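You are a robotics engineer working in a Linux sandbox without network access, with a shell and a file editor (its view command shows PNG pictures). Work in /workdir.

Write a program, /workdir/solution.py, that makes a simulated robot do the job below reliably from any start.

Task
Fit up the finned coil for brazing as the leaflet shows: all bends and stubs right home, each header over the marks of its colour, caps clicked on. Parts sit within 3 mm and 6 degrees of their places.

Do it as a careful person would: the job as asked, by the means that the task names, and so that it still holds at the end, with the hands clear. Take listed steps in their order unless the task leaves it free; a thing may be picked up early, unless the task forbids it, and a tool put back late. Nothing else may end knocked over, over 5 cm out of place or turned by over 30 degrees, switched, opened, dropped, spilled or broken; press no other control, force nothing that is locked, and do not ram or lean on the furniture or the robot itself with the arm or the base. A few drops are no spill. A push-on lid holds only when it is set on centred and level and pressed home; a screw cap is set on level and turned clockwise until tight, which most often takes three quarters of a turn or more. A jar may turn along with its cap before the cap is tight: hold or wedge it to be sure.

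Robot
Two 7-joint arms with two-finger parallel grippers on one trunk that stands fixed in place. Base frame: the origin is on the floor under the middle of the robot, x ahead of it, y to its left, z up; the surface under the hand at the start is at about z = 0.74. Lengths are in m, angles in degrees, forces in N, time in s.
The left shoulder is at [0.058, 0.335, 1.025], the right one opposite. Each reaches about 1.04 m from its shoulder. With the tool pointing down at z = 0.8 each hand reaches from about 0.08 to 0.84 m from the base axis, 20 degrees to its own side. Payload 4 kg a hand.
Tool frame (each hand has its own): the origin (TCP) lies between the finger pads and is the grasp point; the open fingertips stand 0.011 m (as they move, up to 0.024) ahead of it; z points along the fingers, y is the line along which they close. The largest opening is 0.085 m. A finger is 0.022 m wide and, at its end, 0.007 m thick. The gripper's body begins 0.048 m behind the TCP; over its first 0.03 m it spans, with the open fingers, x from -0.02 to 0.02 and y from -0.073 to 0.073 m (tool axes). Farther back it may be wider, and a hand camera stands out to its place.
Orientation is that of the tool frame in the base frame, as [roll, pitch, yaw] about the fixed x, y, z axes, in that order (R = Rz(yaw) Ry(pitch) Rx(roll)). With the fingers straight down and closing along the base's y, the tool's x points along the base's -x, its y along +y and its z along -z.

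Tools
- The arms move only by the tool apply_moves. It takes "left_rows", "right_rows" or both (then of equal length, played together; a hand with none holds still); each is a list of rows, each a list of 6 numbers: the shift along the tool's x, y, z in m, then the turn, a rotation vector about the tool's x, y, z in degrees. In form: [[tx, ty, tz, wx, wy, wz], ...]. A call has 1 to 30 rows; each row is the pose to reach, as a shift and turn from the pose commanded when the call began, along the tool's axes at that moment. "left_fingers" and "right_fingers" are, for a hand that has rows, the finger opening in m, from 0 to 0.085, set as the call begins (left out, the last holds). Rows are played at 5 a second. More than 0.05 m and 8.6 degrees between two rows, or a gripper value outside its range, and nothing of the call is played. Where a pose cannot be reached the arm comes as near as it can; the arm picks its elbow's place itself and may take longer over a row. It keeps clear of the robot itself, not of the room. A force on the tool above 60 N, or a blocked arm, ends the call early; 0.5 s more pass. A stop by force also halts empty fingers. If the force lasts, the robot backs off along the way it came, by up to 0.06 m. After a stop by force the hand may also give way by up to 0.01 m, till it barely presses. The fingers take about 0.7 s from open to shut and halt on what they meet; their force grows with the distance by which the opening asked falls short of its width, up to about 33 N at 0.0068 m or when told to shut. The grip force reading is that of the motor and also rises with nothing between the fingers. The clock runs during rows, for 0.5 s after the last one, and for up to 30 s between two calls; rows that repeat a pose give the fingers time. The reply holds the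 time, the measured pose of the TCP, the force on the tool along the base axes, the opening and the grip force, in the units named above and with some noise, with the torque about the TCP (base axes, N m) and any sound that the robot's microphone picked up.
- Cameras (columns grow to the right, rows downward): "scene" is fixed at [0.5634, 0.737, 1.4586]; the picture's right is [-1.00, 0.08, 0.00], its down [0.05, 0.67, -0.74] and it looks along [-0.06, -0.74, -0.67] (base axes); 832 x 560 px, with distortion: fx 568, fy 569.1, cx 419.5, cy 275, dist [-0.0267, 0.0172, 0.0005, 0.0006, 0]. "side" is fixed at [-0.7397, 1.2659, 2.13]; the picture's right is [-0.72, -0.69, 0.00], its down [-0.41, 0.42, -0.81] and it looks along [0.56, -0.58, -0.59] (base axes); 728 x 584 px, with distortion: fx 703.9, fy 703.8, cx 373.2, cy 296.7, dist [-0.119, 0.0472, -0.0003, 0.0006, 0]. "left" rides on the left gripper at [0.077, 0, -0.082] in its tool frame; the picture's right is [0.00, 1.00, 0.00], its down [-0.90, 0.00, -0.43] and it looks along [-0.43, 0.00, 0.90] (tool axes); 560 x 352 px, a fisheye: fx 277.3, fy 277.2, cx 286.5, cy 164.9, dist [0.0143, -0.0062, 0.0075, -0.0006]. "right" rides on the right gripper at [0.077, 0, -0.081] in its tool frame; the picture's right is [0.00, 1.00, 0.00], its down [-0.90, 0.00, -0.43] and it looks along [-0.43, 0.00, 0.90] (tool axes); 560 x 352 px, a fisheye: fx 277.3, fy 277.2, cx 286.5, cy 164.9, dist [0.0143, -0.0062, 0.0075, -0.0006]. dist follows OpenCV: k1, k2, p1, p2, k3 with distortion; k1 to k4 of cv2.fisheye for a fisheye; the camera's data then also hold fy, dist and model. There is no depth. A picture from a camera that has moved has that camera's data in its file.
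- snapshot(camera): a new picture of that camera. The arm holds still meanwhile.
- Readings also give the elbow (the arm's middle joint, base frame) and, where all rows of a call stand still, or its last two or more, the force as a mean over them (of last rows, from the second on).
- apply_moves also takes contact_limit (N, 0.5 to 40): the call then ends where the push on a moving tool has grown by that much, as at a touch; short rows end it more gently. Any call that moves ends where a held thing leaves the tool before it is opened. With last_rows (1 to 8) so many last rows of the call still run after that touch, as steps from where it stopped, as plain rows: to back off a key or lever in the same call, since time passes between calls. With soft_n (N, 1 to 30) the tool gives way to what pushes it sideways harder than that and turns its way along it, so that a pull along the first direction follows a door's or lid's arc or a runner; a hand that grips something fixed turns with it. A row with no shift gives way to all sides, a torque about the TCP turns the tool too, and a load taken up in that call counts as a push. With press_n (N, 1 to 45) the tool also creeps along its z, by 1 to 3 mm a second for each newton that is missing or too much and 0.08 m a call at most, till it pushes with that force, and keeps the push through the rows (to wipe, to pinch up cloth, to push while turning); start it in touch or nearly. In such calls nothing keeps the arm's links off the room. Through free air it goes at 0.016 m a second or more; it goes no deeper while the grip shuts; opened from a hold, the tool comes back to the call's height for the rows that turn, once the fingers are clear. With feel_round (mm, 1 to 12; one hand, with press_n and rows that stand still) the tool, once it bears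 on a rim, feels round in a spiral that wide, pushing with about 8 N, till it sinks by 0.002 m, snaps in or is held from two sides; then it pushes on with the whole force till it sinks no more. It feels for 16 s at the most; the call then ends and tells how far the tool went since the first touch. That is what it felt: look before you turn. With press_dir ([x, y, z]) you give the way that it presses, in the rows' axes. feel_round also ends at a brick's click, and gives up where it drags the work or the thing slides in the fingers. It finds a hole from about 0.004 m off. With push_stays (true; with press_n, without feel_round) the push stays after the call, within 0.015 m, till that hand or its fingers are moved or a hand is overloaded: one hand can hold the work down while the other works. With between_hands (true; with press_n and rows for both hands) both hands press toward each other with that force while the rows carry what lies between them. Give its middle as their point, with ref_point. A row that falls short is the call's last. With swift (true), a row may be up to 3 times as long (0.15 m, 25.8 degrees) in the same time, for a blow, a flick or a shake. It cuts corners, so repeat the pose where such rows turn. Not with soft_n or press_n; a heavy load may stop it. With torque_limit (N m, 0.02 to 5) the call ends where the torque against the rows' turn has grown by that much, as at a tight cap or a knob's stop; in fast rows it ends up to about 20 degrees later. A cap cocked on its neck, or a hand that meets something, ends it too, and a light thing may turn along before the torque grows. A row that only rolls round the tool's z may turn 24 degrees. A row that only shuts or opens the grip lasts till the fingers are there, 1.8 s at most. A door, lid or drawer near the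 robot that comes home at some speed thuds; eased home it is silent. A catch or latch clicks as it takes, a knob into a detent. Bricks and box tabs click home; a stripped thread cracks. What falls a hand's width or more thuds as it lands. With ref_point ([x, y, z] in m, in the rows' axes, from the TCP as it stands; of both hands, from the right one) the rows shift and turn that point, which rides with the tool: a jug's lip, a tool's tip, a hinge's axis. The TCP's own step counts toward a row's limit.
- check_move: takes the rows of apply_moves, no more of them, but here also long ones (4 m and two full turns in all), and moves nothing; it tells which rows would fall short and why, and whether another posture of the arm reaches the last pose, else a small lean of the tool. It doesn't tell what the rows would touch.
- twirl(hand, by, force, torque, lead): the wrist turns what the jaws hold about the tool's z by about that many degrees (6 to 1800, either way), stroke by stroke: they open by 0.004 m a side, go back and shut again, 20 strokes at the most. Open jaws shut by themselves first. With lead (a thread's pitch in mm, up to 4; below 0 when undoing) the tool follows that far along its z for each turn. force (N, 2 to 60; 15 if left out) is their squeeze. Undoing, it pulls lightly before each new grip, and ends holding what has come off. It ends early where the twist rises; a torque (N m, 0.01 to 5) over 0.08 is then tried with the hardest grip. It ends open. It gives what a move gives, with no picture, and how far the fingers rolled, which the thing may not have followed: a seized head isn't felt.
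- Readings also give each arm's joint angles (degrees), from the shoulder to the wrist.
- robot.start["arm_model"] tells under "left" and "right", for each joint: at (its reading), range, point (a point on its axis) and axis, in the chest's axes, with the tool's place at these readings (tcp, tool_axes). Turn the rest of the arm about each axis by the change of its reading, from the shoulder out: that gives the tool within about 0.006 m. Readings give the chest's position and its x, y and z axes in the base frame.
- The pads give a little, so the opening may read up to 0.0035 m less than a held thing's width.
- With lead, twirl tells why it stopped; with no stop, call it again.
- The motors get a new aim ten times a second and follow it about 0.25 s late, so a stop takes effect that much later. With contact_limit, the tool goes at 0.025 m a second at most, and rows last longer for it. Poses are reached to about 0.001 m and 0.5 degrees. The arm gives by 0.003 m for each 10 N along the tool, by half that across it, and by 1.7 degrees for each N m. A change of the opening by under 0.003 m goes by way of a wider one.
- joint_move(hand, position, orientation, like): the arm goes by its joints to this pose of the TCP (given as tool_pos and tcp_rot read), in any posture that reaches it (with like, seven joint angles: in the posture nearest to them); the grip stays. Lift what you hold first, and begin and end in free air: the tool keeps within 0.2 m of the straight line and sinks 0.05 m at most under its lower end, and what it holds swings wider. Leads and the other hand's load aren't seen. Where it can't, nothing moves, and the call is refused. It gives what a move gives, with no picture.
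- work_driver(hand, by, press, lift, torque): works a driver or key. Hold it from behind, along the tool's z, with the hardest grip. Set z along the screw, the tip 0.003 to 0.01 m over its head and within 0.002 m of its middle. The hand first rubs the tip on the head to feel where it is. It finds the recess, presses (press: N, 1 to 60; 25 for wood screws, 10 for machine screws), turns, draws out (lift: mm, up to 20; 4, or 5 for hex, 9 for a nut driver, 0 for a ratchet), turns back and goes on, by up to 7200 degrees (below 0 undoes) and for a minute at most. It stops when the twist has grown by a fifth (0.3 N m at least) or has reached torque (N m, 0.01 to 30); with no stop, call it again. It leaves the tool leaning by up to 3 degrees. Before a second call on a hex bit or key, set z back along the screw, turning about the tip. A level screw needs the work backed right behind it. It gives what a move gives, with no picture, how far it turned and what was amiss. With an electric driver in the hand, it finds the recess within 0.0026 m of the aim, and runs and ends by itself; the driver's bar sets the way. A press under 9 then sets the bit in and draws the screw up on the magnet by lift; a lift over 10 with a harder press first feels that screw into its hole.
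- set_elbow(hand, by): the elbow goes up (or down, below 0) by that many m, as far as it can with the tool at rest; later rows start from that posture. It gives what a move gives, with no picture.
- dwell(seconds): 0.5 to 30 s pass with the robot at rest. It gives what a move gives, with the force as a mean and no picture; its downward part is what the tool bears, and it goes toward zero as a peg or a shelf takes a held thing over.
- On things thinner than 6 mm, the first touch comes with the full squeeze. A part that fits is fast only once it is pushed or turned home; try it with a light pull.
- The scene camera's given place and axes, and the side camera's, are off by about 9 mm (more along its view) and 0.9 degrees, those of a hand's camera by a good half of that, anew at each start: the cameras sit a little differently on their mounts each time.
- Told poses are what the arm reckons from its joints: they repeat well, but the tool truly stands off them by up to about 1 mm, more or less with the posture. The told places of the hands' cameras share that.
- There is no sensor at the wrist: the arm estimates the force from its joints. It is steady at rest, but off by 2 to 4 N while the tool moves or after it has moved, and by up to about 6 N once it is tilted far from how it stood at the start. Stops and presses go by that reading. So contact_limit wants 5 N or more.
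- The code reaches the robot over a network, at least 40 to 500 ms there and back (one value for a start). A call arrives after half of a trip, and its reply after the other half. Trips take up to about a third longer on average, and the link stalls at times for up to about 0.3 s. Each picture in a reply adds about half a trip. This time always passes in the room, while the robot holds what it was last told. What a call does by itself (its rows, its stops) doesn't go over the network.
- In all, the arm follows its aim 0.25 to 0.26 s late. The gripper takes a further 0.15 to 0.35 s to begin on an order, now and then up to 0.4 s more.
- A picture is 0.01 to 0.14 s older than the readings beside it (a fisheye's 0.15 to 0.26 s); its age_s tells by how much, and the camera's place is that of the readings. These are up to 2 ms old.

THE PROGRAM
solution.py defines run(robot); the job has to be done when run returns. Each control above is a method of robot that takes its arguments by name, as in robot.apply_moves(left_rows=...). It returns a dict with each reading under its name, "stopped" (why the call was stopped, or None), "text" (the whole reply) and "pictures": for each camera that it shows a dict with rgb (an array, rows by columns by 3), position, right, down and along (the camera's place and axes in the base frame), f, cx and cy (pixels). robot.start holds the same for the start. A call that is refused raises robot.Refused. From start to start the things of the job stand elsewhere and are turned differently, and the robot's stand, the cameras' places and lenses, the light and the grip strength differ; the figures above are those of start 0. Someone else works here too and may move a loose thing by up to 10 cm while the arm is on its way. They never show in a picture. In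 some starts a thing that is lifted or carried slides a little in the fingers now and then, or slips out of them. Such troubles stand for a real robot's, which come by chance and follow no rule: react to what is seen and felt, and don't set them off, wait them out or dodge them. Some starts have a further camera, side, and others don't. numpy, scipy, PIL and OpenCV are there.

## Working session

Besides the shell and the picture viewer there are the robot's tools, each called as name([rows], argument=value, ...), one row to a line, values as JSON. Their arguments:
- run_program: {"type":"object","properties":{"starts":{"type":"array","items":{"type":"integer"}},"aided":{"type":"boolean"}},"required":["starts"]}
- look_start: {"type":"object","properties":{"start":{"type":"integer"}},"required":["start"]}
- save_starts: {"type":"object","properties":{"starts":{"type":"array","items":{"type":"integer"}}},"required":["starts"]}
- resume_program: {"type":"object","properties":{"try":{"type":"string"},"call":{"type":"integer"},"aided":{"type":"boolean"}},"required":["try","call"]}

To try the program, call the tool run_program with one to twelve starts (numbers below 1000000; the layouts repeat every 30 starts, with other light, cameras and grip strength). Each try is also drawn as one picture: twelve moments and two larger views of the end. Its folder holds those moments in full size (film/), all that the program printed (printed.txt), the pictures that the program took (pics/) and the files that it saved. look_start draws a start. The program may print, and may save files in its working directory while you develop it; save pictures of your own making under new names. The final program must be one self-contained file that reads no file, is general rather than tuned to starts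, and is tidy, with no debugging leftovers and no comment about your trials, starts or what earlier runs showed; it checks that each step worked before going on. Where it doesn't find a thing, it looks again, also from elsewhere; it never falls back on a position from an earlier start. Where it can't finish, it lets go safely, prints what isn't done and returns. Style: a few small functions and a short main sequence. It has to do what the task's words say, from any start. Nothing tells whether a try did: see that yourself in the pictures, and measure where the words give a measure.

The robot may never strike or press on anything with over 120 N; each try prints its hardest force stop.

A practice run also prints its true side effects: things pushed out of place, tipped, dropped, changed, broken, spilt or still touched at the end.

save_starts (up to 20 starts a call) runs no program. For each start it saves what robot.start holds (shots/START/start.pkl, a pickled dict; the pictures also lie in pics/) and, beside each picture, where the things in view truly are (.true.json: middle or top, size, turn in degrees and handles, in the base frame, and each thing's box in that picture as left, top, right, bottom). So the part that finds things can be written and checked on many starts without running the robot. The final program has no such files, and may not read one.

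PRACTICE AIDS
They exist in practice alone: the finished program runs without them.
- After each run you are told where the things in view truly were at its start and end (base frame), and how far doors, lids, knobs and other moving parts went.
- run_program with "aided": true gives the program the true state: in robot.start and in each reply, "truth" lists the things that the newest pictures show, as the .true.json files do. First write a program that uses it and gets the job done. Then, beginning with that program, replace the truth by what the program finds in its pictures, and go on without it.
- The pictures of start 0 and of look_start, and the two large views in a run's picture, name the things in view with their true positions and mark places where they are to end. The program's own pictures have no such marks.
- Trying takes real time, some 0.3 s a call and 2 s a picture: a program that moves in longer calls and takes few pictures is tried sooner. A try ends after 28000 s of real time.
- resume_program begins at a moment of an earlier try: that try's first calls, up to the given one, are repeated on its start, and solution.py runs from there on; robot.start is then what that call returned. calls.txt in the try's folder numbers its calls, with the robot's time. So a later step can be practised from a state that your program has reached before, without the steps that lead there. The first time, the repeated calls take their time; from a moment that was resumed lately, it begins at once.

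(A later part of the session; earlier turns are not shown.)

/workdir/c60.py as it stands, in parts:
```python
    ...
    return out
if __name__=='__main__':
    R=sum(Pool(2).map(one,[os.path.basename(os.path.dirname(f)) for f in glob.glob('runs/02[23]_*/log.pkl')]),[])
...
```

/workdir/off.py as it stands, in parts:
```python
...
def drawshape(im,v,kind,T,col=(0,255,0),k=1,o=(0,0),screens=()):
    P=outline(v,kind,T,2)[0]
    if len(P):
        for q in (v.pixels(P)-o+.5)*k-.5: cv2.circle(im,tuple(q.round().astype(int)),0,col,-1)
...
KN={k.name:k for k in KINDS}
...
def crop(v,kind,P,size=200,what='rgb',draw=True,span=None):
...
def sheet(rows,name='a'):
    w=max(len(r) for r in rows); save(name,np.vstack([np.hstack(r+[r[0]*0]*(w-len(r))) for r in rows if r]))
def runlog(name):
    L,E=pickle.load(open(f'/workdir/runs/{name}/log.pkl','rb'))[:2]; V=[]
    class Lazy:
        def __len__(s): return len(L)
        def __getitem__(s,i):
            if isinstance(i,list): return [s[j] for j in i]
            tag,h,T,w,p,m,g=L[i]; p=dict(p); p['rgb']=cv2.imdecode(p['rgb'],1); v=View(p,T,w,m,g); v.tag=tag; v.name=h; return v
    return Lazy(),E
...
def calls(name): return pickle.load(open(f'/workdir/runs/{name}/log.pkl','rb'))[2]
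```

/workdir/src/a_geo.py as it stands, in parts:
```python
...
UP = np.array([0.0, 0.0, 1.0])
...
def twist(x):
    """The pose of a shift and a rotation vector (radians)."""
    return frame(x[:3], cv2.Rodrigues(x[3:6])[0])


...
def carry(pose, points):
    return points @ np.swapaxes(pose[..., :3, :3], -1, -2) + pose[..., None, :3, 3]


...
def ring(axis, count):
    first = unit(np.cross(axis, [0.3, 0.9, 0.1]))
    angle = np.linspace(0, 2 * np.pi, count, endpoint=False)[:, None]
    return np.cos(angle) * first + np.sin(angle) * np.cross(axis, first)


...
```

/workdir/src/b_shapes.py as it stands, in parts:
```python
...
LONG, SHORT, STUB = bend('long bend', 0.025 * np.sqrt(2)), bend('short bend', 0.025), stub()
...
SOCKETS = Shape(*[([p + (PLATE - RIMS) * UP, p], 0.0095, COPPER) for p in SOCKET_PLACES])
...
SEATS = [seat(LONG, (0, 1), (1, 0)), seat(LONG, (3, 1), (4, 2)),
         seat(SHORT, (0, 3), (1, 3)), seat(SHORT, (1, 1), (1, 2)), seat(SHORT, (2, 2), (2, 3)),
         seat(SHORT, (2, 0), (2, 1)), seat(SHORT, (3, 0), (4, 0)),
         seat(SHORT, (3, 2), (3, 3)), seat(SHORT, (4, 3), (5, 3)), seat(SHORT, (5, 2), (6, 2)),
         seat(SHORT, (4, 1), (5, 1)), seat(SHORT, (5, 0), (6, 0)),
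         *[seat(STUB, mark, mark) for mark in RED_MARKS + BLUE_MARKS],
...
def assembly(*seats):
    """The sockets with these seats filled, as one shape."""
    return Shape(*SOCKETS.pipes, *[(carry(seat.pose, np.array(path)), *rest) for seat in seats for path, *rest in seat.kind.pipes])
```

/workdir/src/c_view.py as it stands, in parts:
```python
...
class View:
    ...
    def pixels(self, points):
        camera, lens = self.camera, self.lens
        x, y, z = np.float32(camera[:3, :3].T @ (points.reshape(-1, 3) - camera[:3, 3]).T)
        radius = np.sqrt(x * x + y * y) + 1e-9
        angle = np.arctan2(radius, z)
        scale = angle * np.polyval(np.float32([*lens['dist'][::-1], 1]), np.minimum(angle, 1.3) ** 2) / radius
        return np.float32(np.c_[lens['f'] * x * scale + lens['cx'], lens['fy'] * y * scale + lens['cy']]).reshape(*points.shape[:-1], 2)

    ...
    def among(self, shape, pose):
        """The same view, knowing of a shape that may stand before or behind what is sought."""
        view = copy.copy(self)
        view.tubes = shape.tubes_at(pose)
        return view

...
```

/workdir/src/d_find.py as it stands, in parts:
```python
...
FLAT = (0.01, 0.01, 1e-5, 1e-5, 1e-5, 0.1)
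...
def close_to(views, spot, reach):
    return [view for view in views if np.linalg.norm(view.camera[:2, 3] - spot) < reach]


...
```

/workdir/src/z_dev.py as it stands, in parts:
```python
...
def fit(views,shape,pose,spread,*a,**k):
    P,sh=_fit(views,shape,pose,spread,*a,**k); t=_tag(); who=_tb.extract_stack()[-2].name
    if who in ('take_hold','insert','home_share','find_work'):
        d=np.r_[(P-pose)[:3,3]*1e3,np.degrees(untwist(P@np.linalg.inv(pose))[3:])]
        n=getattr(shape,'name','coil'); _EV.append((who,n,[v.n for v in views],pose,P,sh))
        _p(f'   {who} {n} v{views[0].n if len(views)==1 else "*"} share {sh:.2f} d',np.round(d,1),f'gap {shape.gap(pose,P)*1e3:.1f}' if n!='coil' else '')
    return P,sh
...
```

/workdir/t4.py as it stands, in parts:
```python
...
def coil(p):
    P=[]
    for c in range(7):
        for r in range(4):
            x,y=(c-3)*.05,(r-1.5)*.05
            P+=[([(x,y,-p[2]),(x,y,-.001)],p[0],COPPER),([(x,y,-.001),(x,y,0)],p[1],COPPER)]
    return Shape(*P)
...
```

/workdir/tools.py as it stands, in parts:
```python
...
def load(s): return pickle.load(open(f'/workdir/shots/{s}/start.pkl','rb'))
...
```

run_program(starts=[45,46,48,49,50,51])

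```text
start 45: the program ran to its end; ended at 1529 s after 991 calls; force stops 0; side effects: none; picture: runs/024_start45/film.png
truly, at the start (base frame, m): finned coil middle [0.518, 0.095, 0.792], turned -90.0 degrees; short bend middle [0.375, 0.477, 0.776], turned -91.0 degrees; short bend middle [0.373, 0.377, 0.776], turned -91.0 degrees; short bend middle [0.437, 0.476, 0.776], turned -91.0 degrees; short bend middle [0.435, 0.376, 0.776], turned -91.0 degrees; short bend middle [0.499, 0.475, 0.776], turned -91.0 degrees; short bend middle [0.497, 0.375, 0.776], turned -91.0 degrees; short bend middle [0.561, 0.473, 0.776], turned -91.0 degrees; short bend middle [0.559, 0.373, 0.776], turned -91.0 degrees; short bend middle [0.623, 0.472, 0.776], turned -91.0 degrees; short bend middle [0.621, 0.372, 0.776], turned -91.0 degrees; long bend middle [0.374, -0.19, 0.776], turned -90.0 degrees; long bend middle [0.432, -0.19, 0.776], turned -90.0 degrees; stub tube middle [0.695, 0.173, 0.771], turned -14.0 degrees; stub tube middle [0.356, -0.062, 0.771], turned -37.0 degrees; stub tube middle [0.324, -0.329, 0.771], turned -65.0 degrees
truly, at the end (base frame, m): finned coil middle [0.518, 0.095, 0.792], turned -90.0 degrees; short bend middle [0.468, 0.145, 0.857], turned -180.0 degrees; short bend middle [0.518, 0.195, 0.857], turned -180.0 degrees; short bend middle [0.543, -0.03, 0.857], turned -90.0 degrees; short bend middle [0.443, 0.07, 0.857], turned 90.0 degrees; short bend middle [0.593, 0.22, 0.857], turned 90.0 degrees; short bend middle [0.493, 0.02, 0.857], turned -90.0 degrees; short bend middle [0.568, 0.095, 0.857], turned 0.0 degrees; short bend middle [0.593, 0.02, 0.857], turned -90.0 degrees; short bend middle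 [0.443, -0.03, 0.857], turned -90.0 degrees; short bend middle [0.568, 0.145, 0.857], turned 0.0 degrees; long bend middle [0.518, 0.07, 0.857], turned 135.0 degrees; long bend middle [0.468, 0.22, 0.857], turned 45.0 degrees; stub tube middle [0.543, 0.245, 0.861], turned -152.0 degrees; stub tube middle [0.443, 0.245, 0.861], turned 78.0 degrees; stub tube middle [0.493, -0.055, 0.861], turned -23.0 degrees
All parts are home.
views 109 real 1482 cpu 53 mem 388 elbow -0.39

start 46: the program ran to its end; ended at 1360 s after 936 calls; force stops 0; side effects: none; picture: runs/024_start46/film.png
truly, at the start (base frame, m): finned coil middle [0.444, 0.052, 0.792], turned -87.0 degrees; short bend middle [0.316, 0.425, 0.776], turned -91.0 degrees; short bend middle [0.314, 0.325, 0.776], turned -91.0 degrees; short bend middle [0.378, 0.424, 0.776], turned -91.0 degrees; short bend middle [0.376, 0.324, 0.776], turned -91.0 degrees; short bend middle [0.44, 0.423, 0.776], turned -91.0 degrees; short bend middle [0.438, 0.323, 0.776], turned -91.0 degrees; short bend middle [0.502, 0.422, 0.776], turned -91.0 degrees; short bend middle [0.5, 0.322, 0.776], turned -91.0 degrees; short bend middle [0.564, 0.42, 0.776], turned -91.0 degrees; short bend middle [0.562, 0.32, 0.776], turned -91.0 degrees; long bend middle [0.306, -0.261, 0.776], turned -86.0 degrees; long bend middle [0.364, -0.256, 0.776], turned -86.0 degrees; stub tube middle [0.597, -0.009, 0.771], turned -99.0 degrees; stub tube middle [0.606, -0.177, 0.771], turned -22.0 degrees; stub tube middle [0.556, -0.349, 0.78], turned -152.0 degrees
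truly, at the end (base frame, m): finned coil middle [0.444, 0.052, 0.792], turned -87.0 degrees; short bend middle [0.522, -0.019, 0.857], turned -87.0 degrees; short bend middle [0.375, -0.077, 0.857], turned -87.0 degrees; short bend middle [0.423, -0.024, 0.857], turned -87.0 degrees; short bend middle [0.513, 0.18, 0.857], turned -87.0 degrees; short bend middle [0.391, 0.099, 0.857], turned 3.0 degrees; short bend middle [0.439, 0.152, 0.857], turned 3.0 degrees; short bend middle [0.37, 0.023, 0.857], turned -87.0 degrees; short bend middle [0.475, -0.072, 0.857], turned -87.0 degrees; short bend middle [0.491, 0.104, 0.857], turned 3.0 degrees; short bend middle [0.494, 0.054, 0.857], turned 3.0 degrees; long bend middle [0.388, 0.174, 0.857], turned 48.0 degrees; long bend middle [0.445, 0.027, 0.857], turned -42.0 degrees; stub tube middle [0.362, 0.198, 0.861], turned -153.0 degrees; stub tube middle [0.426, -0.099, 0.861], turned 169.0 degrees; stub tube middle [0.526, -0.094, 0.861], turned -82.0 degrees
All parts are home.
views 97 real 1371 cpu 49 mem 378 elbow -0.46

start 48: the program ran to its end; ended at 1530 s after 990 calls; force stops 0; side effects: none; picture: runs/024_start48/film.png
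truly, at the start (base frame, m): finned coil middle [0.479, -0.057, 0.792], turned -92.0 degrees; short bend middle [0.363, 0.319, 0.776], turned -92.0 degrees; short bend middle [0.361, 0.219, 0.776], turned -92.0 degrees; short bend middle [0.425, 0.318, 0.776], turned -92.0 degrees; short bend middle [0.423, 0.218, 0.776], turned -92.0 degrees; short bend middle [0.487, 0.316, 0.776], turned -92.0 degrees; short bend middle [0.485, 0.216, 0.776], turned -92.0 degrees; short bend middle [0.549, 0.314, 0.776], turned -92.0 degrees; short bend middle [0.547, 0.214, 0.776], turned -92.0 degrees; short bend middle [0.611, 0.313, 0.776], turned -92.0 degrees; short bend middle [0.609, 0.213, 0.776], turned -92.0 degrees; long bend middle [0.374, -0.34, 0.776], turned -90.0 degrees; long bend middle [0.432, -0.34, 0.776], turned -90.0 degrees; stub tube middle [0.316, -0.077, 0.771], turned -26.0 degrees; stub tube middle [0.368, -0.579, 0.771], turned 66.0 degrees; stub tube middle [0.649, -0.206, 0.771], turned -141.0 degrees
truly, at the end (base frame, m): finned coil middle [0.479, -0.057, 0.792], turned -92.0 degrees; short bend middle [0.53, -0.008, 0.857], turned 178.0 degrees; short bend middle [0.529, -0.058, 0.857], turned 178.0 degrees; short bend middle [0.4, -0.179, 0.857], turned -91.0 degrees; short bend middle [0.452, -0.131, 0.857], turned -92.0 degrees; short bend middle [0.5, -0.182, 0.857], turned -91.0 degrees; short bend middle [0.481, 0.043, 0.857], turned -1.0 degrees; short bend middle [0.552, -0.134, 0.857], turned -92.0 degrees; short bend middle [0.557, 0.066, 0.857], turned 88.0 degrees; short bend middle [0.403, -0.079, 0.857], turned 88.0 degrees; short bend middle [0.43, -0.005, 0.857], turned 178.0 degrees; long bend middle [0.432, 0.07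, 0.857], turned -137.0 degrees; long bend middle [0.478, -0.081, 0.857], turned -47.0 degrees; stub tube middle [0.508, 0.093, 0.861], turned 30.0 degrees; stub tube middle [0.45, -0.206, 0.861], turned 130.0 degrees; stub tube middle [0.408, 0.095, 0.861], turned -116.0 degrees
All parts are home.
views 108 real 1479 cpu 52 mem 389 elbow -0.48

start 49: the program ran to its end; ended at 1453 s after 949 calls; force stops 0; side effects: none; picture: runs/024_start49/film.png
truly, at the start (base frame, m): finned coil middle [0.488, 0.144, 0.792], turned -84.0 degrees; short bend middle [0.324, 0.52, 0.776], turned -90.0 degrees; short bend middle [0.324, 0.42, 0.776], turned -90.0 degrees; short bend middle [0.386, 0.52, 0.776], turned -90.0 degrees; short bend middle [0.386, 0.42, 0.776], turned -90.0 degrees; short bend middle [0.448, 0.52, 0.776], turned -90.0 degrees; short bend middle [0.448, 0.42, 0.776], turned -90.0 degrees; short bend middle [0.51, 0.52, 0.776], turned -90.0 degrees; short bend middle [0.51, 0.42, 0.776], turned -90.0 degrees; short bend middle [0.572, 0.52, 0.776], turned -90.0 degrees; short bend middle [0.572, 0.42, 0.776], turned -90.0 degrees; long bend middle [0.324, -0.14, 0.776], turned -90.0 degrees; long bend middle [0.382, -0.14, 0.776], turned -90.0 degrees; stub tube middle [0.64, 0.174, 0.771], turned -126.0 degrees; stub tube middle [0.326, 0.024, 0.771], turned 61.0 degrees; stub tube middle [0.65, -0.236, 0.771], turned 125.0 degrees
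truly, at the end (base frame, m): finned coil middle [0.488, 0.144, 0.792], turned -84.0 degrees; short bend middle [0.571, 0.077, 0.857], turned 96.0 degrees; short bend middle [0.433, 0.188, 0.857], turned -174.0 degrees; short bend middle [0.527, 0.022, 0.857], turned -84.0 degrees; short bend middle [0.533, 0.199, 0.857], turned 6.0 degrees; short bend middle [0.538, 0.149, 0.857], turned -174.0 degrees; short bend middle [0.549, 0.276, 0.857], turned -84.0 degrees; short bend middle [0.472, 0.066, 0.857], turned 96.0 degrees; short bend middle [0.416, 0.11, 0.857], turned 96.0 degrees; short bend middle [0.427, 0.011, 0.857], turned 96.0 degrees; short bend middle [0.477, 0.243, 0.857], turned -174.0 degrees; long bend middle [0.491, 0.119, 0.857], turned -39.0 degrees; long bend middle [0.425, 0.262, 0.857], turned 51.0 degrees; stub tube middle [0.497, 0.295, 0.861], turned -15.0 degrees; stub tube middle [0.398, 0.284, 0.861], turned -42.0 degrees; stub tube middle [0.579, 0.003, 0.861], turned 137.0 degrees
All parts are home.
views 97 real 1445 cpu 48 mem 385 elbow -0.36

start 50: the program crashed; ended at 1876 s after 1056 calls; force stops 0; side effects: none; picture: runs/024_start50/film.png
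truly, at the start (base frame, m): finned coil middle [0.42, 0.037, 0.792], turned -92.0 degrees; short bend middle [0.269, 0.428, 0.776], turned -94.0 degrees; short bend middle [0.263, 0.328, 0.776], turned -94.0 degrees; short bend middle [0.331, 0.424, 0.776], turned -94.0 degrees; short bend middle [0.325, 0.325, 0.776], turned -94.0 degrees; short bend middle [0.393, 0.421, 0.776], turned -94.0 degrees; short bend middle [0.386, 0.321, 0.776], turned -94.0 degrees; short bend middle [0.454, 0.417, 0.776], turned -94.0 degrees; short bend middle [0.448, 0.317, 0.776], turned -94.0 degrees; short bend middle [0.516, 0.413, 0.776], turned -94.0 degrees; short bend middle [0.51, 0.313, 0.776], turned -94.0 degrees; long bend middle [0.274, -0.24, 0.776], turned -90.0 degrees; long bend middle [0.332, -0.24, 0.776], turned -90.0 degrees; stub tube middle [0.244, 0.041, 0.771], turned -96.0 degrees; stub tube middle [0.564, -0.132, 0.771], turned 87.0 degrees; stub tube middle [0.585, -0.179, 0.771], turned -155.0 degrees
truly, at the end (base frame, m): finned coil middle [0.42, 0.036, 0.792], turned -92.0 degrees; short bend middle [0.392, -0.038, 0.857], turned -92.0 degrees; short bend middle [0.34, -0.086, 0.857], turned -93.0 degrees; short bend middle [0.492, -0.042, 0.857], turned -92.0 degrees; short bend middle [0.44, -0.09, 0.857], turned 88.0 degrees; short bend middle [0.47, 0.034, 0.857], turned -2.0 degrees; short bend middle [0.344, 0.014, 0.857], turned -92.0 degrees; short bend middle [0.372, 0.088, 0.857], turned -2.0 degrees; short bend middle [0.424, 0.136, 0.857], turned 178.0 degrees; short bend middle [0.472, 0.084, 0.857], turned -2.0 degrees; short bend middle [0.5, 0.158, 0.857], turned 88.0 degrees; long bend middle [0.375, 0.163, 0.857],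 turned 43.0 degrees; long bend middle [0.419, 0.011, 0.857], turned 133.0 degrees; stub tube middle [0.352, 0.19, 0.861], turned -100.0 degrees; stub tube middle [0.408, -0.118, 0.838], turned 178.0 degrees; stub tube middle [0.452, 0.185, 0.861], turned -108.0 degrees
Looking again: the blue cap does not go home
views 107 real 1684 cpu 40 mem 292 elbow -0.44
Traceback (most recent call last):
  File "solution.py", line 1309, in run
    try: _run(robot)
         ~~~~^^^^^^^
  File "solution.py", line 1230, in run
    job.survey(place)
    ~~~~~~~~~~^^^^^^^
  File "solution.py", line 1283, in _mysurvey
    n=len(_LOG); _survey(self,spot); self.loose=[p for p in self.parts if not p.seat]
                 ~~~~~~~^^^^^^^^^^^
  File "solution.py", line 1056, in survey
    self.check_seats([view.past(self.boxes) for view in views])
    ~~~~~~~~~~~~~~~~^^^^^^^^^^^^^^^^^^^^^^^^^^^^^^^^^^^^^^^^^^^
  File "solution.py", line 1082, in check_seats
    if not self.covered(part) and self.home_share(views, part.seat) < 0.35:
                                  ~~~~~~~~~~~~~~~^^^^^^^^^^^^^^^^^^
  File "solution.py", line 1075, in home_share
    found, share = fit(views, seat.kind, pose, SEATED, (5, 3, 3))
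                   ~~~^^^^^^^^^^^^^^^^^^^^^^^^^^^^^^^^^^^^^^^^^^^
  File "solution.py", line 1260, in fit
    P,sh=_fit(views,shape,pose,spread,*a,**k); t=_tag(); who=_tb.extract_stack()[-2].name
         ~~~~^^^^^^^^^^^^^^^^^^^^^^^^^^^^^^^^
  File "solution.py", line 549, in fit
    offsets, weights = (np.concatenate([f[i] for f in found]) for i in (2, 3))
    ^^^^^^^^^^^^^^^^
  File "solution.py", line 549, in <genexpr>
    offsets, weights = (np.concatenate([f[i] for f in found]) for i in (2, 3))
                        ~~~~~~~~~~~~~~^^^^^^^^^^^^^^^^^^^^^^^
ValueError: need at least one array to concatenate

start 51: the program ran to its end; ended at 2292 s after 1660 calls; force stops 0; side effects: header board is still touched; picture: runs/024_start51/film.png
truly, at the start (base frame, m): finned coil middle [0.627, 0.036, 0.792], turned -91.0 degrees; short bend middle [0.467, 0.422, 0.776], turned -89.0 degrees; short bend middle [0.469, 0.322, 0.776], turned -89.0 degrees; short bend middle [0.529, 0.423, 0.776], turned -89.0 degrees; short bend middle [0.531, 0.323, 0.776], turned -89.0 degrees; short bend middle [0.591, 0.424, 0.776], turned -89.0 degrees; short bend middle [0.593, 0.324, 0.776], turned -89.0 degrees; short bend middle [0.653, 0.426, 0.776], turned -89.0 degrees; short bend middle [0.655, 0.326, 0.776], turned -89.0 degrees; short bend middle [0.773, 0.414, 0.748], turned 91.0 degrees; short bend middle [0.717, 0.327, 0.776], turned -89.0 degrees; long bend middle [0.474, -0.24, 0.776], turned -90.0 degrees; long bend middle [0.532, -0.24, 0.776], turned -90.0 degrees; stub tube middle [0.444, -0.379, 0.78], turned -157.0 degrees; stub tube middle [0.412, -0.19, 0.771], turned 149.0 degrees; stub tube middle [0.486, -0.133, 0.771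], turned 2.0 degrees
truly, at the end (base frame, m): finned coil middle [0.627, 0.036, 0.792], turned -91.0 degrees; short bend middle [0.678, 0.085, 0.857], turned 179.0 degrees; short bend middle [0.578, 0.087, 0.857], turned -1.0 degrees; short bend middle [0.677, 0.035, 0.857], turned -1.0 degrees; short bend middle [0.629, 0.136, 0.857], turned -1.0 degrees; short bend middle [0.551, 0.013, 0.857], turned -91.0 degrees; short bend middle [0.705, 0.159, 0.857], turned -91.0 degrees; short bend middle [0.7, -0.041, 0.857], turned -91.0 degrees; short bend middle [0.649, -0.09, 0.857], turned -91.0 degrees; short bend middle [0.549, -0.087, 0.857], turned 89.0 degrees; short bend middle [0.6, -0.038, 0.857], turned -91.0 degrees; long bend middle [0.58, 0.162, 0.857], turned 43.0 degrees; long bend middle [0.626, 0.011, 0.857], turned -46.0 degrees; stub tube middle [0.599, -0.113, 0.861], turned -80.0 degrees; stub tube middle [0.655, 0.185, 0.861], turned -149.0 degrees; stub tube middle [0.555, 0.188, 0.861], turned -39.0 degrees
Looking again: the fingers missed the red cap
Looking again: the fingers missed the red cap
Looking again: the fingers missed the red cap
DEV STOP the fingers missed the red cap
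views 198 real 1942 cpu 99 mem 415 elbow -0.42
```

```bash
cd /workdir; sed -n '/seat 14/,$p' runs/024_start50/dev.txt | cut -c1-230
```

```text
seat 14 stub right cost 8.0 direct True from [ 0.5633 -0.1336  0.7397] lean 0 tool lean 0/0 w 0.016 home z 0.8877 real 1055
   take_hold stub v56 share 0.58 d [ 0.6 -0.7 -0.1 -0.1  0.2  0. ] gap 1.0
      1051.0 take_hold/grip [ 0.564  -0.1351  0.7973] F [-1.1, 0.0, -2.5] w 0.016  
   insert coil v57 share 0.65 d [ 1.6 -0.1  0.  -0.   0.  -0. ] 
   lower insert 12.5 off [0.1 0.5]
   lower insert 12.9 off [ 0.3 -0.5]
   lower insert 12.5 off [-0.  -0.1]
   lower insert 12.1 off [0.  0.2]
   lower insert 12.0 off [-0.5  0. ]
   lower insert 12.2 off [-0.1  0.2]
   lower insert 12.1 off [0.6 0.9]
   lower insert 12.0 off [0.6 0.1]
   lower insert 10.6 off [0.2 0.4]
   lower insert 11.2 off [ 0.5 -0. ]
   lower insert 11.2 off [-0.2  0.3]
   lower insert 10.9 off [-0.2  0.5]
   lower insert 11.4 off [0.2 0.3]
   lower insert 11.2 off [0.1 0.7]
   lower insert 11.0 off [0.2 0.2]
   lower insert 10.5 off [0.3 0.4]
   lower insert 9.9 off [-0.  -0.1]
   lower insert 8.4 off [-0.2  0.2]
   lower insert 8.4 off [1.2 1.2]
   lower insert 9.4 off [ 0.1 -0. ]
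      1217.8 insert/feel_in [ 0.3944 -0.1191  0.8831] F [-0.9, -1.2, -1.0] w 0.0156 in row 4 (right hand): it sank and bears again, or is held from two 
      1220.9 insert/push_home [ 0.3952 -0.118   0.8692] F [-1.1, -0.6, 9.2] w 0.0156  
      1223.2 release/grip [ 0.3951 -0.1182  0.8694] F [0.8, -2.2, -3.0] w 0.0316  
seat 15 stub right cost 11.0 direct True from [ 0.2777 -0.1478  0.7386] lean 0 tool lean 0/0 w 0.016 home z 0.8877 real 1217
   take_hold stub v58 share 0.65 d [-0.3  0.5 -0.   0.2  0.1 -0. ] gap 0.6
      1244.3 take_hold/grip [ 0.2773 -0.148   0.7957] F [-0.1, -0.1, -1.3] w 0.016  
   insert coil v59 share 0.58 d [ 0.9 -0.5  0.  -0.   0.   0.1] 
   lower insert -1.5 off [-0.5  1.3]
      1267.5 insert/push_home [ 0.4892 -0.1176  0.8722] F [-3.8, 1.7, 11.3] w 0.016  
      1269.4 release/grip [ 0.489  -0.1178  0.8723] F [0.6, -1.4, 0.0] w 0.0316  
seat 16 red header right cost 10.3 direct True from [ 0.4535 -0.2806  0.7504] lean 0 tool lean 15/15 w 0.022 home z 0.9201 real 1254
   take_hold red header v60 share 0.78 d [ 1.2  0.4 -0.1  0.3  0.1  0.4] gap 1.7
      1287.9 take_hold/grip [ 0.4549 -0.2763  0.7926] F [0.5, 0.7, -1.6] w 0.022  
   insert coil v61 share 0.71 d [ 0.1 -0.8  0.  -0.   0.   0.1] 
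   lower insert 3.5 off [-0.3  0.6]
      1316.1 insert/push_home [0.4049 0.1879 0.9166] F [-1.2, -0.5, 12.8] w 0.0216  
      1318.6 release/grip [0.4049 0.188  0.9169] F [-1.2, -0.8, -3.3] w 0.0376  
seat 17 blue header right cost 8.0 direct True from [ 0.5965 -0.2801  0.7404] lean 0 tool lean 0/0 w 0.028 home z 0.9232 real 1292
   take_hold blue header v62 share 0.64 d [ 1.4  0.7 -0.  -0.1  0.1 -0. ] gap 1.7
      1342.3 take_hold/grip [ 0.5975 -0.2794  0.7855] F [2.1, -0.2, -1.7] w 0.0276  
   insert coil v63 share 0.81 d [-0.4  0.1  0.   0.   0.   0.1] 
   lower insert -5.8 off [-2.3  0.4]
      1368.1 insert/push_home [ 0.4352 -0.114   0.9056] F [-9.2, -2.6, 14.3] w 0.0276  
      1370.9 release/grip [ 0.4333 -0.114   0.9063] F [1.4, 0.0, -1.5] w 0.0436  
   inspect red cap v64-68 lean 0 0 gap 1.3
seat 18 red cap right cost 21.6 direct True from [ 0.2587 -0.4066  0.7403] lean 0 tool lean 30/30 w 0.022 home z 0.9519 real 1360
   take_hold red cap v69 share 0.86 d [ 0.8  0.   0.   0.   0.1 -0. ] gap 0.8
      1439.7 take_hold/grip [ 0.2658 -0.398   0.7662] F [3.4, -0.4, 2.0] w 0.022  
   insert coil v70 share 0.60 d [-0.1  0.3  0.   0.   0.   0.2] 
      1466.8 insert/feel_in [0.4077 0.1789 0.9544] F [-0.9, -1.9, -2.2] w 0.022 in row 17 (right hand): the force on the tool changed by as much as snap
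   lower insert 1.5 off [-0.1  0.4]
      1469.9 insert/push_home [0.4088 0.1803 0.9463] F [-1.8, -1.0, 14.3] w 0.0212  
      1471.8 release/grip [0.4089 0.18   0.9464] F [-0.8, -1.0, -2.4] w 0.0376  
   inspect blue cap v71-75 lean 0 0 gap 1.1
seat 19 blue cap right cost 11.0 direct True from [ 0.3325 -0.3423  0.7615] lean 0 tool lean 0/0 w 0.022 home z 0.9576 real 1437
   take_hold blue cap v76 share 0.78 d [-0.8 -0.3  0.  -0.   0.   0. ] gap 0.8
      1540.0 take_hold/grip [ 0.3317 -0.3426  0.7861] F [1.7, -2.3, -0.6] w 0.0216  
   insert coil v77 share 0.50 d [-0.4 -0.  -0.  -0.  -0.   0. ] 
   lower insert 0.8 off [-1.9  1. ]
      1562.0 insert/push_home [ 0.4333 -0.1136  0.9559] F [0.2, -1.5, 0.7] w 0.0216 in row 8 (right hand): the force on the tool changed by as much as  
      1565.2 insert/push_home [ 0.4334 -0.1123  0.9559] F [0.0, -0.7, 2.7] w 0.0216 in row 11 (right hand): the force on the tool changed by as much as 
TROUBLE the blue cap does not go home [ 0.43814418 -0.11585924  0.95752055] after v 77
   lower let_go/set_down 0.3 off [-0.3  0.2]
      1584.6 let_go/set_down/release/grip [ 0.6267 -0.4319  0.765 ] F [-1.5, -0.7, -0.7] w 0.0376  
   find_work coil v100 share 0.47 d [0. 0. 0. 0. 0. 0.] 
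   home_share red cap v* share 0.10 d [ 0.   0.   0.1 -0.   0.   0. ] gap 0.1
```

View /workdir/runs/024_start50/film.png

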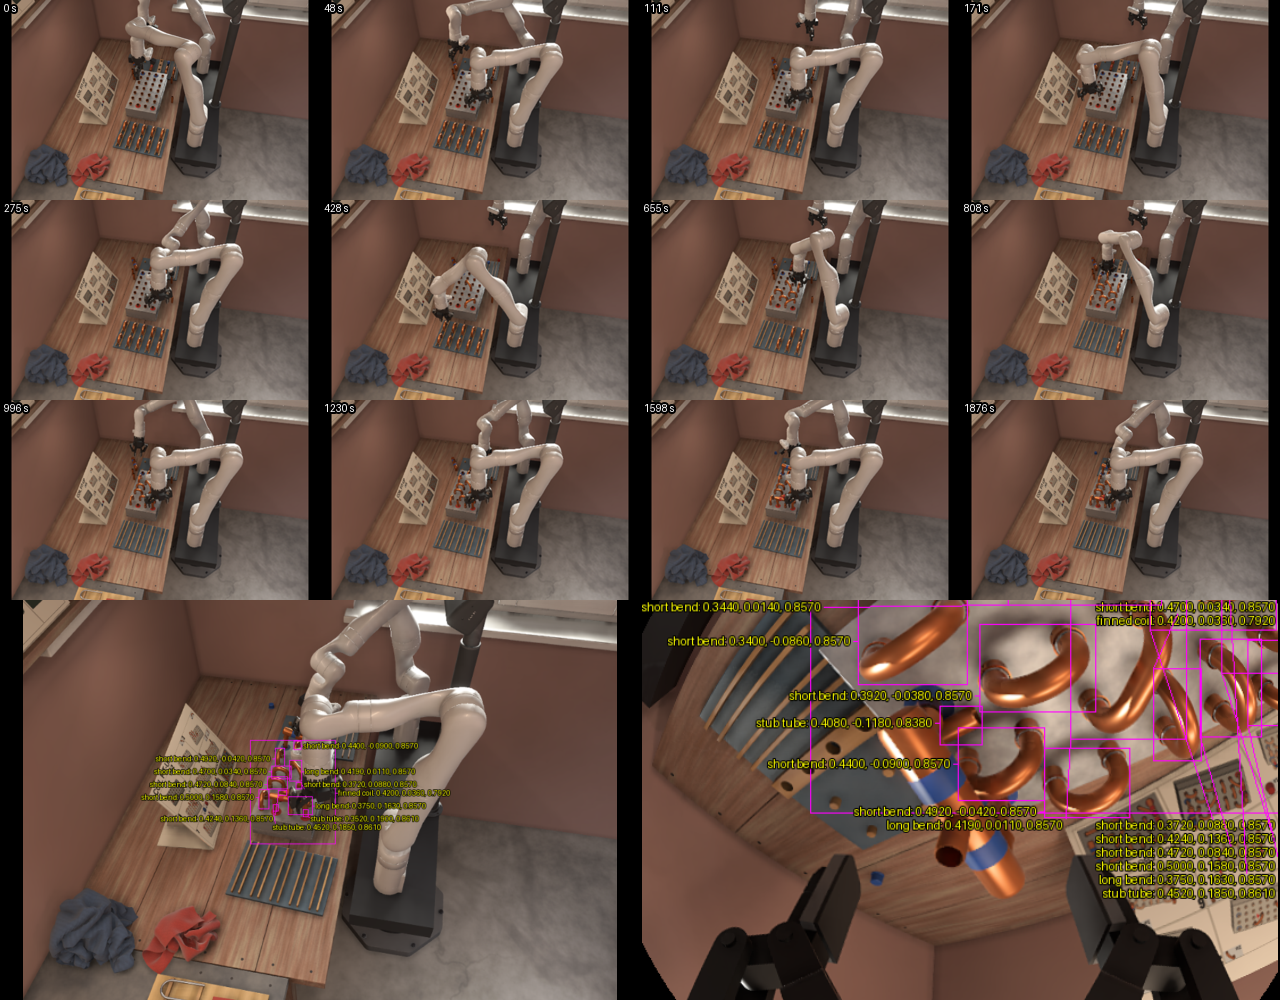

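```bash
cd /workdir && cat > c62.py <<'EOF'
from off import *
V,E=runlog('024_start50')
ims=[]
for i in (56,57,58,59):
    v=V[i]; im=cv2.resize(v.lens['rgb'],None,fx=1.15,fy=1.15)
    e=[e for e in E if e[0] in('take_hold','insert') and e[2]==[i]][0]
    if e[0]=='take_hold': drawshape(im,v,KN[e[1]],e[4],k=1.15); P=e[4]; hand=[c for c in calls('024_start50') if c[7]=='grip' or 1]
    else: drawshape(im,v,SOCKETS,e[4],k=1.15)
    cv2.putText(im,f'v{i}',(4,16),0,.5,(255,255,0),1); ims.append(im)
sheet([ims[:2],ims[2:]])
for c in calls('024_start50'):
    if 1040<c[0]<1090 or 1200<c[0]<1225: print(c[0],c[2][:3,3],c[2][:3,2],c[5],c[6],c[7],c[9])
EOF
python c62.py
```

```text
1040.8 [ 0.563 -0.135  0.9  ] [ 0.003 -0.001 -1.   ] 0.0316 take_hold hop ([-0.7, 0.3, -1.7], '')
1042.1 [ 0.563 -0.133  0.852] [-0.005  0.006 -1.   ] 0.0316 take_hold play ([-0.9, -0.9, -2.4], '')
1043.9 [ 0.565 -0.135  0.833] [-0.001 -0.003 -1.   ] 0.0316 take_hold play ([0.8, -0.9, -1.0], '')
1045.0 [ 0.564 -0.134  0.832] [-0.001 -0.003 -1.   ] 0.0316 take_hold play ([-2.1, -0.6, -1.6], '')
1046.1 [ 0.564 -0.134  0.833] [-0.001 -0.003 -1.   ] 0.0316 take_hold play ([-0.1, -1.1, -2.0], '')
1047.2 [ 0.564 -0.134  0.832] [-0.001 -0.003 -1.   ] 0.0316 take_hold play ([1.0, -1.1, -0.1], '')
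1049.5 [ 0.564 -0.135  0.797] [-0.007  0.001 -1.   ] 0.0316 take_hold play ([-0.3, 0.4, -0.9], '')
1051.0 [ 0.564 -0.135  0.797] [-0.005  0.001 -1.   ] 0.016 take_hold play ([-1.1, 0.0, -2.5], '')
1052.9 [ 0.565 -0.135  0.814] [-0.005  0.001 -1.   ] 0.016 present play ([-1.5, -0.7, -3.2], '')
1054.6 [ 0.564 -0.135  0.931] [-0.007  0.001 -1.   ] 0.016 present play ([0.4, -0.3, -2.0], '')
1057.4 [ 0.51  -0.118  0.971] [-0.003 -0.002 -1.   ] 0.016 present hop ([1.2, -1.5, -1.9], '')
1060.1 [ 0.45  -0.11   0.971] [ 0.    -0.002 -1.   ] 0.016 present hop ([1.9, -0.6, -3.2], '')
1062.9 [ 0.388 -0.113  0.972] [-0.    -0.005 -1.   ] 0.016 present hop ([1.2, 0.6, -1.2], '')
1064.0 [ 0.388 -0.113  0.942] [-0.    -0.005 -1.   ] 0.016 present play ([0.2, -2.0, -1.2], '')
1066.1 [ 0.391 -0.114  0.928] [-0.002  0.004 -1.   ] 0.016 insert play ([-0.4, -2.6, -0.9], '')
1067.2 [ 0.39  -0.113  0.928] [-0.    -0.005 -1.   ] 0.016 insert play ([0.6, -1.2, -2.3], '')
1070.6 [ 0.39  -0.113  0.9  ] [-0.    -0.005 -1.   ] 0.016 insert play ([-0.6, -1.9, -0.1], 'stopped in row 13 (right hand): the force on the tool changed by as much as was asked; the')
1072.1 [ 0.39  -0.114  0.928] [-0.    -0.003 -1.   ] 0.016 insert play ([-0.7, -0.2, -2.6], '')
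1073.2 [ 0.399 -0.113  0.928] [-0.    -0.005 -1.   ] 0.016 insert play ([-1.7, 0.9, -1.3], '')
1074.3 [ 0.397 -0.115  0.927] [-0.    -0.005 -1.   ] 0.016 insert play ([0.6, -0.3, -3.5], '')
1075.4 [ 0.398 -0.113  0.927] [-0.    -0.005 -1.   ] 0.016 insert play ([0.0, 0.6, -1.3], '')
1076.5 [ 0.398 -0.114  0.928] [-0.002  0.004 -1.   ] 0.016 insert play ([-0.7, 0.8, -2.9], '')
1079.8 [ 0.398 -0.114  0.901] [-0.002  0.004 -1.   ] 0.016 insert play ([1.2, -1.2, -1.0], 'stopped in row 12 (right hand): the force on the tool changed by as much as was asked; the')
1081.4 [ 0.397 -0.114  0.928] [-0.002  0.004 -1.   ] 0.016 insert play ([0.7, 0.3, -4.1], '')
1082.5 [ 0.39  -0.114  0.928] [-0.    -0.003 -1.   ] 0.016 insert play ([1.6, 0.1, -2.2], '')
1085.9 [ 0.39  -0.114  0.9  ] [-0.    -0.005 -1.   ] 0.016 insert play ([0.2, -1.2, -0.7], 'stopped in row 13 (right hand): the force on the tool changed by as much as was asked; the')
1087.4 [ 0.39  -0.114  0.928] [-0.    -0.003 -1.   ] 0.016 insert play ([-0.3, -0.8, -2.9], '')
1088.5 [ 0.387 -0.112  0.927] [-0.    -0.005 -1.   ] 0.016 insert play ([1.0, -1.5, -2.0], '')
1203.0 [ 0.388 -0.108  0.896] [ 0.007 -0.004 -1.   ] 0.0156 insert play ([0.6, 0.1, -1.7], 'stopped in row 14 (right hand): the force on the tool changed by as much as was asked; the')
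1204.7 [ 0.386 -0.109  0.927] [ 0.005 -0.005 -1.   ] 0.0156 insert play ([-0.3, -0.6, -4.1], '')
1205.8 [ 0.39  -0.113  0.927] [-0.005  0.002 -1.   ] 0.0156 insert play ([1.0, 0.1, -2.2], '')
1206.8 [ 0.39  -0.113  0.928] [-0.002 -0.007 -1.   ] 0.0156 insert play ([-0.7, -0.2, -2.2], '')
1210.5 [ 0.39  -0.114  0.897] [ 0.005 -0.005 -1.   ] 0.0156 insert play ([0.3, -2.7, -1.5], 'stopped in row 14 (right hand): the force on the tool changed by as much as was asked; the')
1217.8 [ 0.394 -0.119  0.883] [ 0.013 -0.027 -1.   ] 0.0156 insert play ([-0.9, -1.2, -1.0], 'stopped in row 4 (right hand): it sank and bears again, or is held from two sides; the com')
1220.9 [ 0.395 -0.118  0.869] [ 0.016 -0.027 -1.   ] 0.0156 insert play ([-1.1, -0.6, 9.2], '')
1223.2 [ 0.395 -0.118  0.869] [ 0.018 -0.027 -0.999] 0.0316  play ([0.8, -2.2, -3.0], '')
```

View /workdir/tmp/a.png

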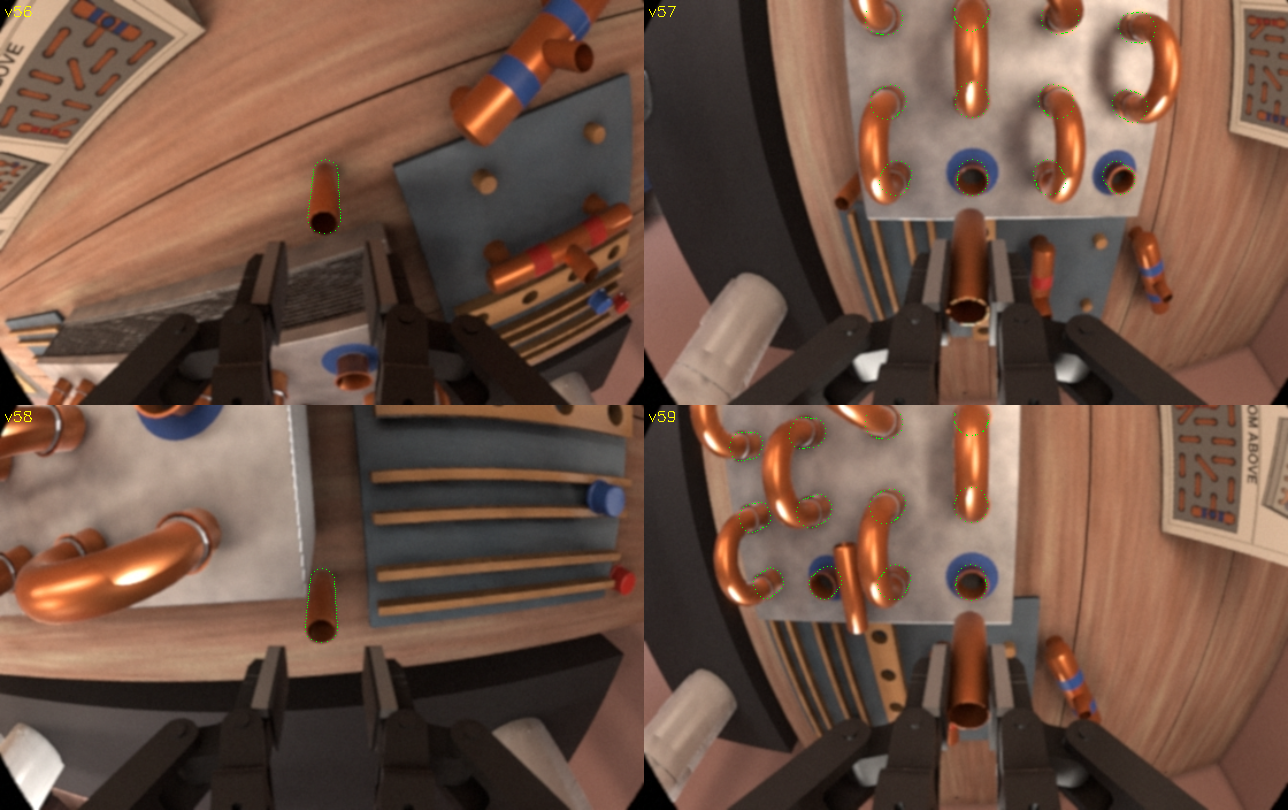

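```bash
cd /workdir && cat > c63.py <<'EOF'
from off import *
def helds(name):
    V,E=runlog(name); C=calls(name); out=[]
    L=pickle.load(open(f'runs/{name}/log.pkl','rb'))[0]
    ev=[e for e in E if e[0] in('take_hold','insert')]
    for a,b in zip(ev,ev[1:]):
        if a[0]=='take_hold' and b[0]=='insert' and b[2][0]==a[2][0]+1:
            hover=L[a[2][0]][2]; i=[n for n,c in enumerate(C) if np.allclose(c[2],hover) and 'take_hold' in c[6]][-1]
            while 'take_hold' in C[i+1][6]: i+=1
            h=np.linalg.inv(C[i][2])@a[4]; k=KN[a[1]]
            h[1,3]-=carry(h,k.heart)[0,1]
            out.append((k,b[2][0],h))
    return V,out
if __name__=='__main__':
    V,H=helds(sys.argv[1]); ims=[]
    for k,i,h in H:
        if k is STUB:
            v=V[i]; v.clear[:]=1; P=v.hand@h
            im=crop(v,k,P,size=420,draw=False,span=3.5)
            uv=v.pixels(carry(P,k.skin)); o=(uv.max(0)+uv.min(0))/2-420/2/3.5
            for z in (0,.062):
                for q in (v.pixels(carry(P,z*UP+.008*ring(UP,40)))-o+.5)*3.5-.5: cv2.circle(im,tuple(q.round().astype(int)),1,(0,255,0),-1)
            cv2.putText(im,f'v{i}',(4,16),0,.5,(255,255,0),1); ims.append(im); print(i,h[:3])
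    sheet([ims[:2],ims[2:]])
EOF
python c63.py 024_start50; grep -c "lower insert" runs/024_start50/dev.txt;  grep "lower insert" runs/024_start50/dev.txt | head -16
```

```text
53 [[-1.    -0.003 -0.001 -0.   ]
 [-0.003  1.    -0.001  0.   ]
 [ 0.001 -0.001 -1.     0.058]]
55 [[-0.965  0.002 -0.261  0.014]
 [ 0.003  1.    -0.003  0.   ]
 [ 0.261 -0.003 -0.965  0.055]]
57 [[-1.     0.002 -0.003 -0.   ]
 [ 0.002  1.    -0.001  0.   ]
 [ 0.003 -0.001 -1.     0.058]]
59 [[-1.    -0.002 -0.     0.   ]
 [-0.002  1.    -0.     0.   ]
 [ 0.    -0.    -1.     0.057]]
39
   lower insert 1.3 off [0.5 0.1]
   lower insert 1.1 off [-0.7  1.1]
   lower insert 0.9 off [0.5 1.3]
   lower insert 5.0 off [-0.1  0.1]
   lower insert 0.7 off [0.8 0.2]
   lower insert 0.5 off [0.9 0.7]
   lower insert 1.0 off [ 0.4 -0.1]
   lower insert 0.9 off [1.2 0.6]
   lower insert 0.4 off [ 0.5 -0.1]
   lower insert 0.6 off [0.6 0.8]
   lower insert 1.0 off [ 0.4 -0.1]
   lower insert 0.9 off [-0.2  1. ]
   lower insert -1.0 off [0.3 0.3]
   lower insert -0.6 off [1.2 0.1]
   lower insert 12.5 off [0.1 0.5]
   lower insert 12.9 off [ 0.3 -0.5]
```

View /workdir/tmp/a.png

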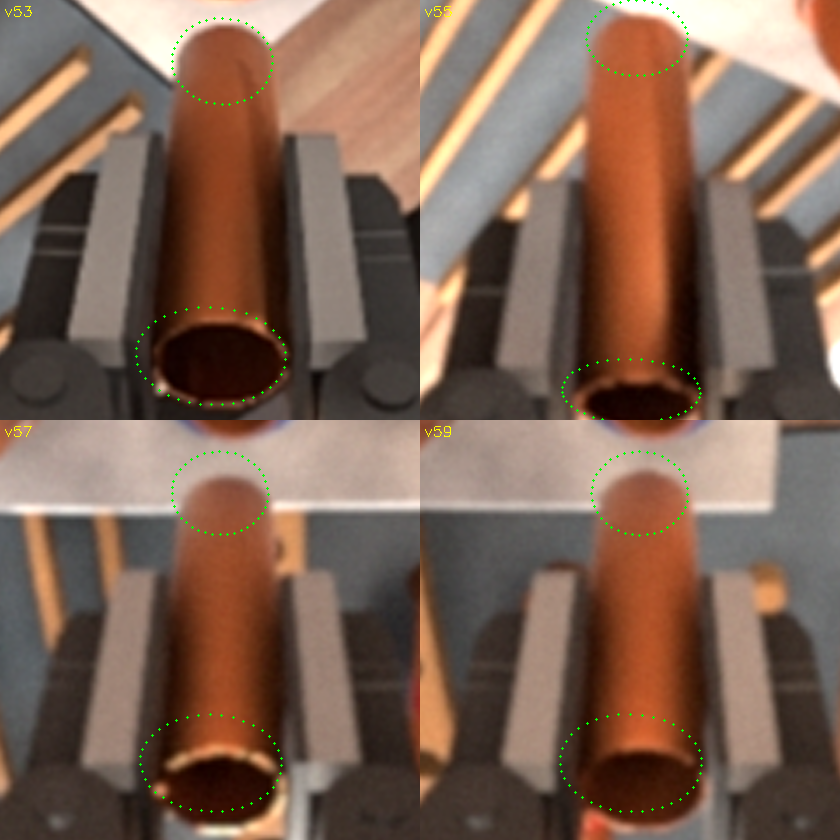

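```bash
cd /workdir && cat > c64.py <<'EOF'
from off import *
from multiprocessing import Pool
# re-calibrate with the close 'insert' views too; how far do close points move?
def one(name):
    V,E=runlog(name); sv=[e for e in E if e[0]=='survey'][0]; coil=sv[2]
    S=V[sv[1]]; ins=[e[2][0] for e in E if e[0]=='insert'][:16]; I=V[ins]
    for v in I: v.clear[v.clear.shape[0]//2+10:]=0; v.clear[150:,230:345]=0
    names={id(v.mount):v.name for v in S}; M={v.name:v.mount for v in S}; M0={h:m.copy() for h,m in M.items()}
    I=[v.among(assembly(*SEATS[:n]),coil) if n else v for n,v in enumerate(I)]
    for v in I: v.tubes=v.tubes[28:]
    P,sh=fit(close_to(S,coil[:2,3],.4)+I,SOCKETS,coil,FLAT,(5,4,3,3),list(M.values()))
    out=f'{name} share {sh:.2f}'
    for h in M:
        v=[v for v in S if v.name==h][0]; X=carry(v.hand,np.array([[0,0,.02],[0,0,.05],[0,0,.11]]))
        new=v.told@twist(M[h]); old=v.told@twist(M0[h])
        d=(carry(old@np.linalg.inv(new),X)-X)@v.hand[:3,:3]
        out+=f' | {h} n={sum(w.name==h for w in I)} m {(M0[h][:3]*1e3).round(1)} {np.degrees(M0[h][3:]).round(2)} d {(d[1]*1e3).round(1)}'
    return out
if __name__=='__main__':
    for o in Pool(2).imap(one,sorted(os.path.basename(os.path.dirname(f)) for f in glob.glob('runs/02[34]_*/log.pkl'))): print(o,flush=True)
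EOF
OMP_NUM_THREADS=1 OPENBLAS_NUM_THREADS=1 python c64.py
```

```text
023_start36 share 0.90 | right n=2 m [-5.9 -1.8 -8.2] [-0.49  0.01  0.16] d [-0.6  0.2 -0.1] | left n=14 m [ 3.7  0.7 -8. ] [ 0.37 -0.68 -0.35] d [-0.3  0.7 -0.3]
023_start37 share 0.80 | right n=6 m [-0.3  3.8 -0.4] [-0.13  0.4   0.25] d [0.1 0.6 0. ] | left n=10 m [-2.8  4.1  1.2] [ 0.13 -0.55 -0.31] d [-0.3 -0.1 -0.7]
023_start38 share 0.90 | right n=3 m [-1.9  3.7  4.7] [ 0.18 -0.14 -0.02] d [-0.4  0.1 -0. ] | left n=13 m [0.8 4.3 2.4] [-0.88 -0.11  0.26] d [ 0.1  0.3 -0.2]
023_start39 share 0.84 | right n=2 m [-0.   2.5  8.9] [ 0.18 -0.13  0.04] d [ 0.6  0.4 -0.3] | left n=14 m [ 3.9 -0.3  6.9] [-0.44 -0.2  -0.27] d [ 0.1  0.3 -0.4]
023_start40 share 0.89 | right n=3 m [ 3.9 -5.5 -3. ] [-0.45  0.2  -0.13] d [-0.3  0.  -0.1] | left n=13 m [-2.1 -0.7 -0.1] [-0.27 -0.33 -0.06] d [-0.2  0.2 -0.5]
023_start44 share 0.89 | right n=4 m [ 4.4 -1.2 -8.1] [ 0.38 -0.2  -0.48] d [-0.1  0.7 -0. ] | left n=12 m [ 0.2 -5.  -1.1] [-0.27 -0.4   0.12] d [-0.2  0.3 -0.4]
023_start61 share 0.87 | right n=3 m [ 5.6 -4.7 10.9] [ 0.05 -0.01  0.31] d [ 0.1  0.5 -0.4] | left n=13 m [-0.  -1.4  5. ] [ 0.09  0.45 -0.05] d [-0.3  0.1 -0.3]
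024_start45 share 0.91 | right n=3 m [-0.6  4.2  4.2] [-0.01  0.2   0.1 ] d [-0.6 -0.1 -0.2] | left n=13 m [-0.1 -2.4 -2.6] [0.33 0.48 0.33] d [-0.3  0.3 -0.3]
024_start46 share 0.87 | right n=4 m [-1.8  4.1  8.7] [ 0.54  0.15 -0.02] d [-0.4 -0.1 -0.5] | left n=12 m [ 2.8 -0.  -8.1] [ 0.01  0.03 -0.12] d [-0.2  0.1 -0.4]
024_start48 share 0.91 | right n=6 m [0.8 4.4 0.8] [0.01 0.26 0.26] d [-0.4  0.1 -0.2] | left n=10 m [ 1.  -0.4  1.4] [0.09 0.16 0.41] d [ 0.7  0.2 -0.4]
024_start49 share 0.89 | right n=3 m [ -1.9   3.4 -12.8] [-0.19  0.09  0.15] d [-0.3 -0.5 -0.2] | left n=13 m [ 9.5 -2.3  4.8] [ 0.43 -0.07 -0.28] d [-0.2  0.2 -0.5]
024_start50 share 0.84 | right n=5 m [ 2.6 -2.7 -3.4] [0.06 0.12 0.05] d [-0.7  1.4  0.2] | left n=11 m [ 2.8 -4.4  4.7] [-0.14 -0.12 -0.32] d [-0.   0.4 -0.3]
024_start51 share 0.86 | right n=4 m [-4.5  0.8 -0.3] [ 0.23  0.07 -0.07] d [ 0.3  0.4 -0.1] | left n=12 m [ 0.8 -5.7  2.5] [0.24 0.16 0.  ] d [-0.7 -0.1  0. ]
```

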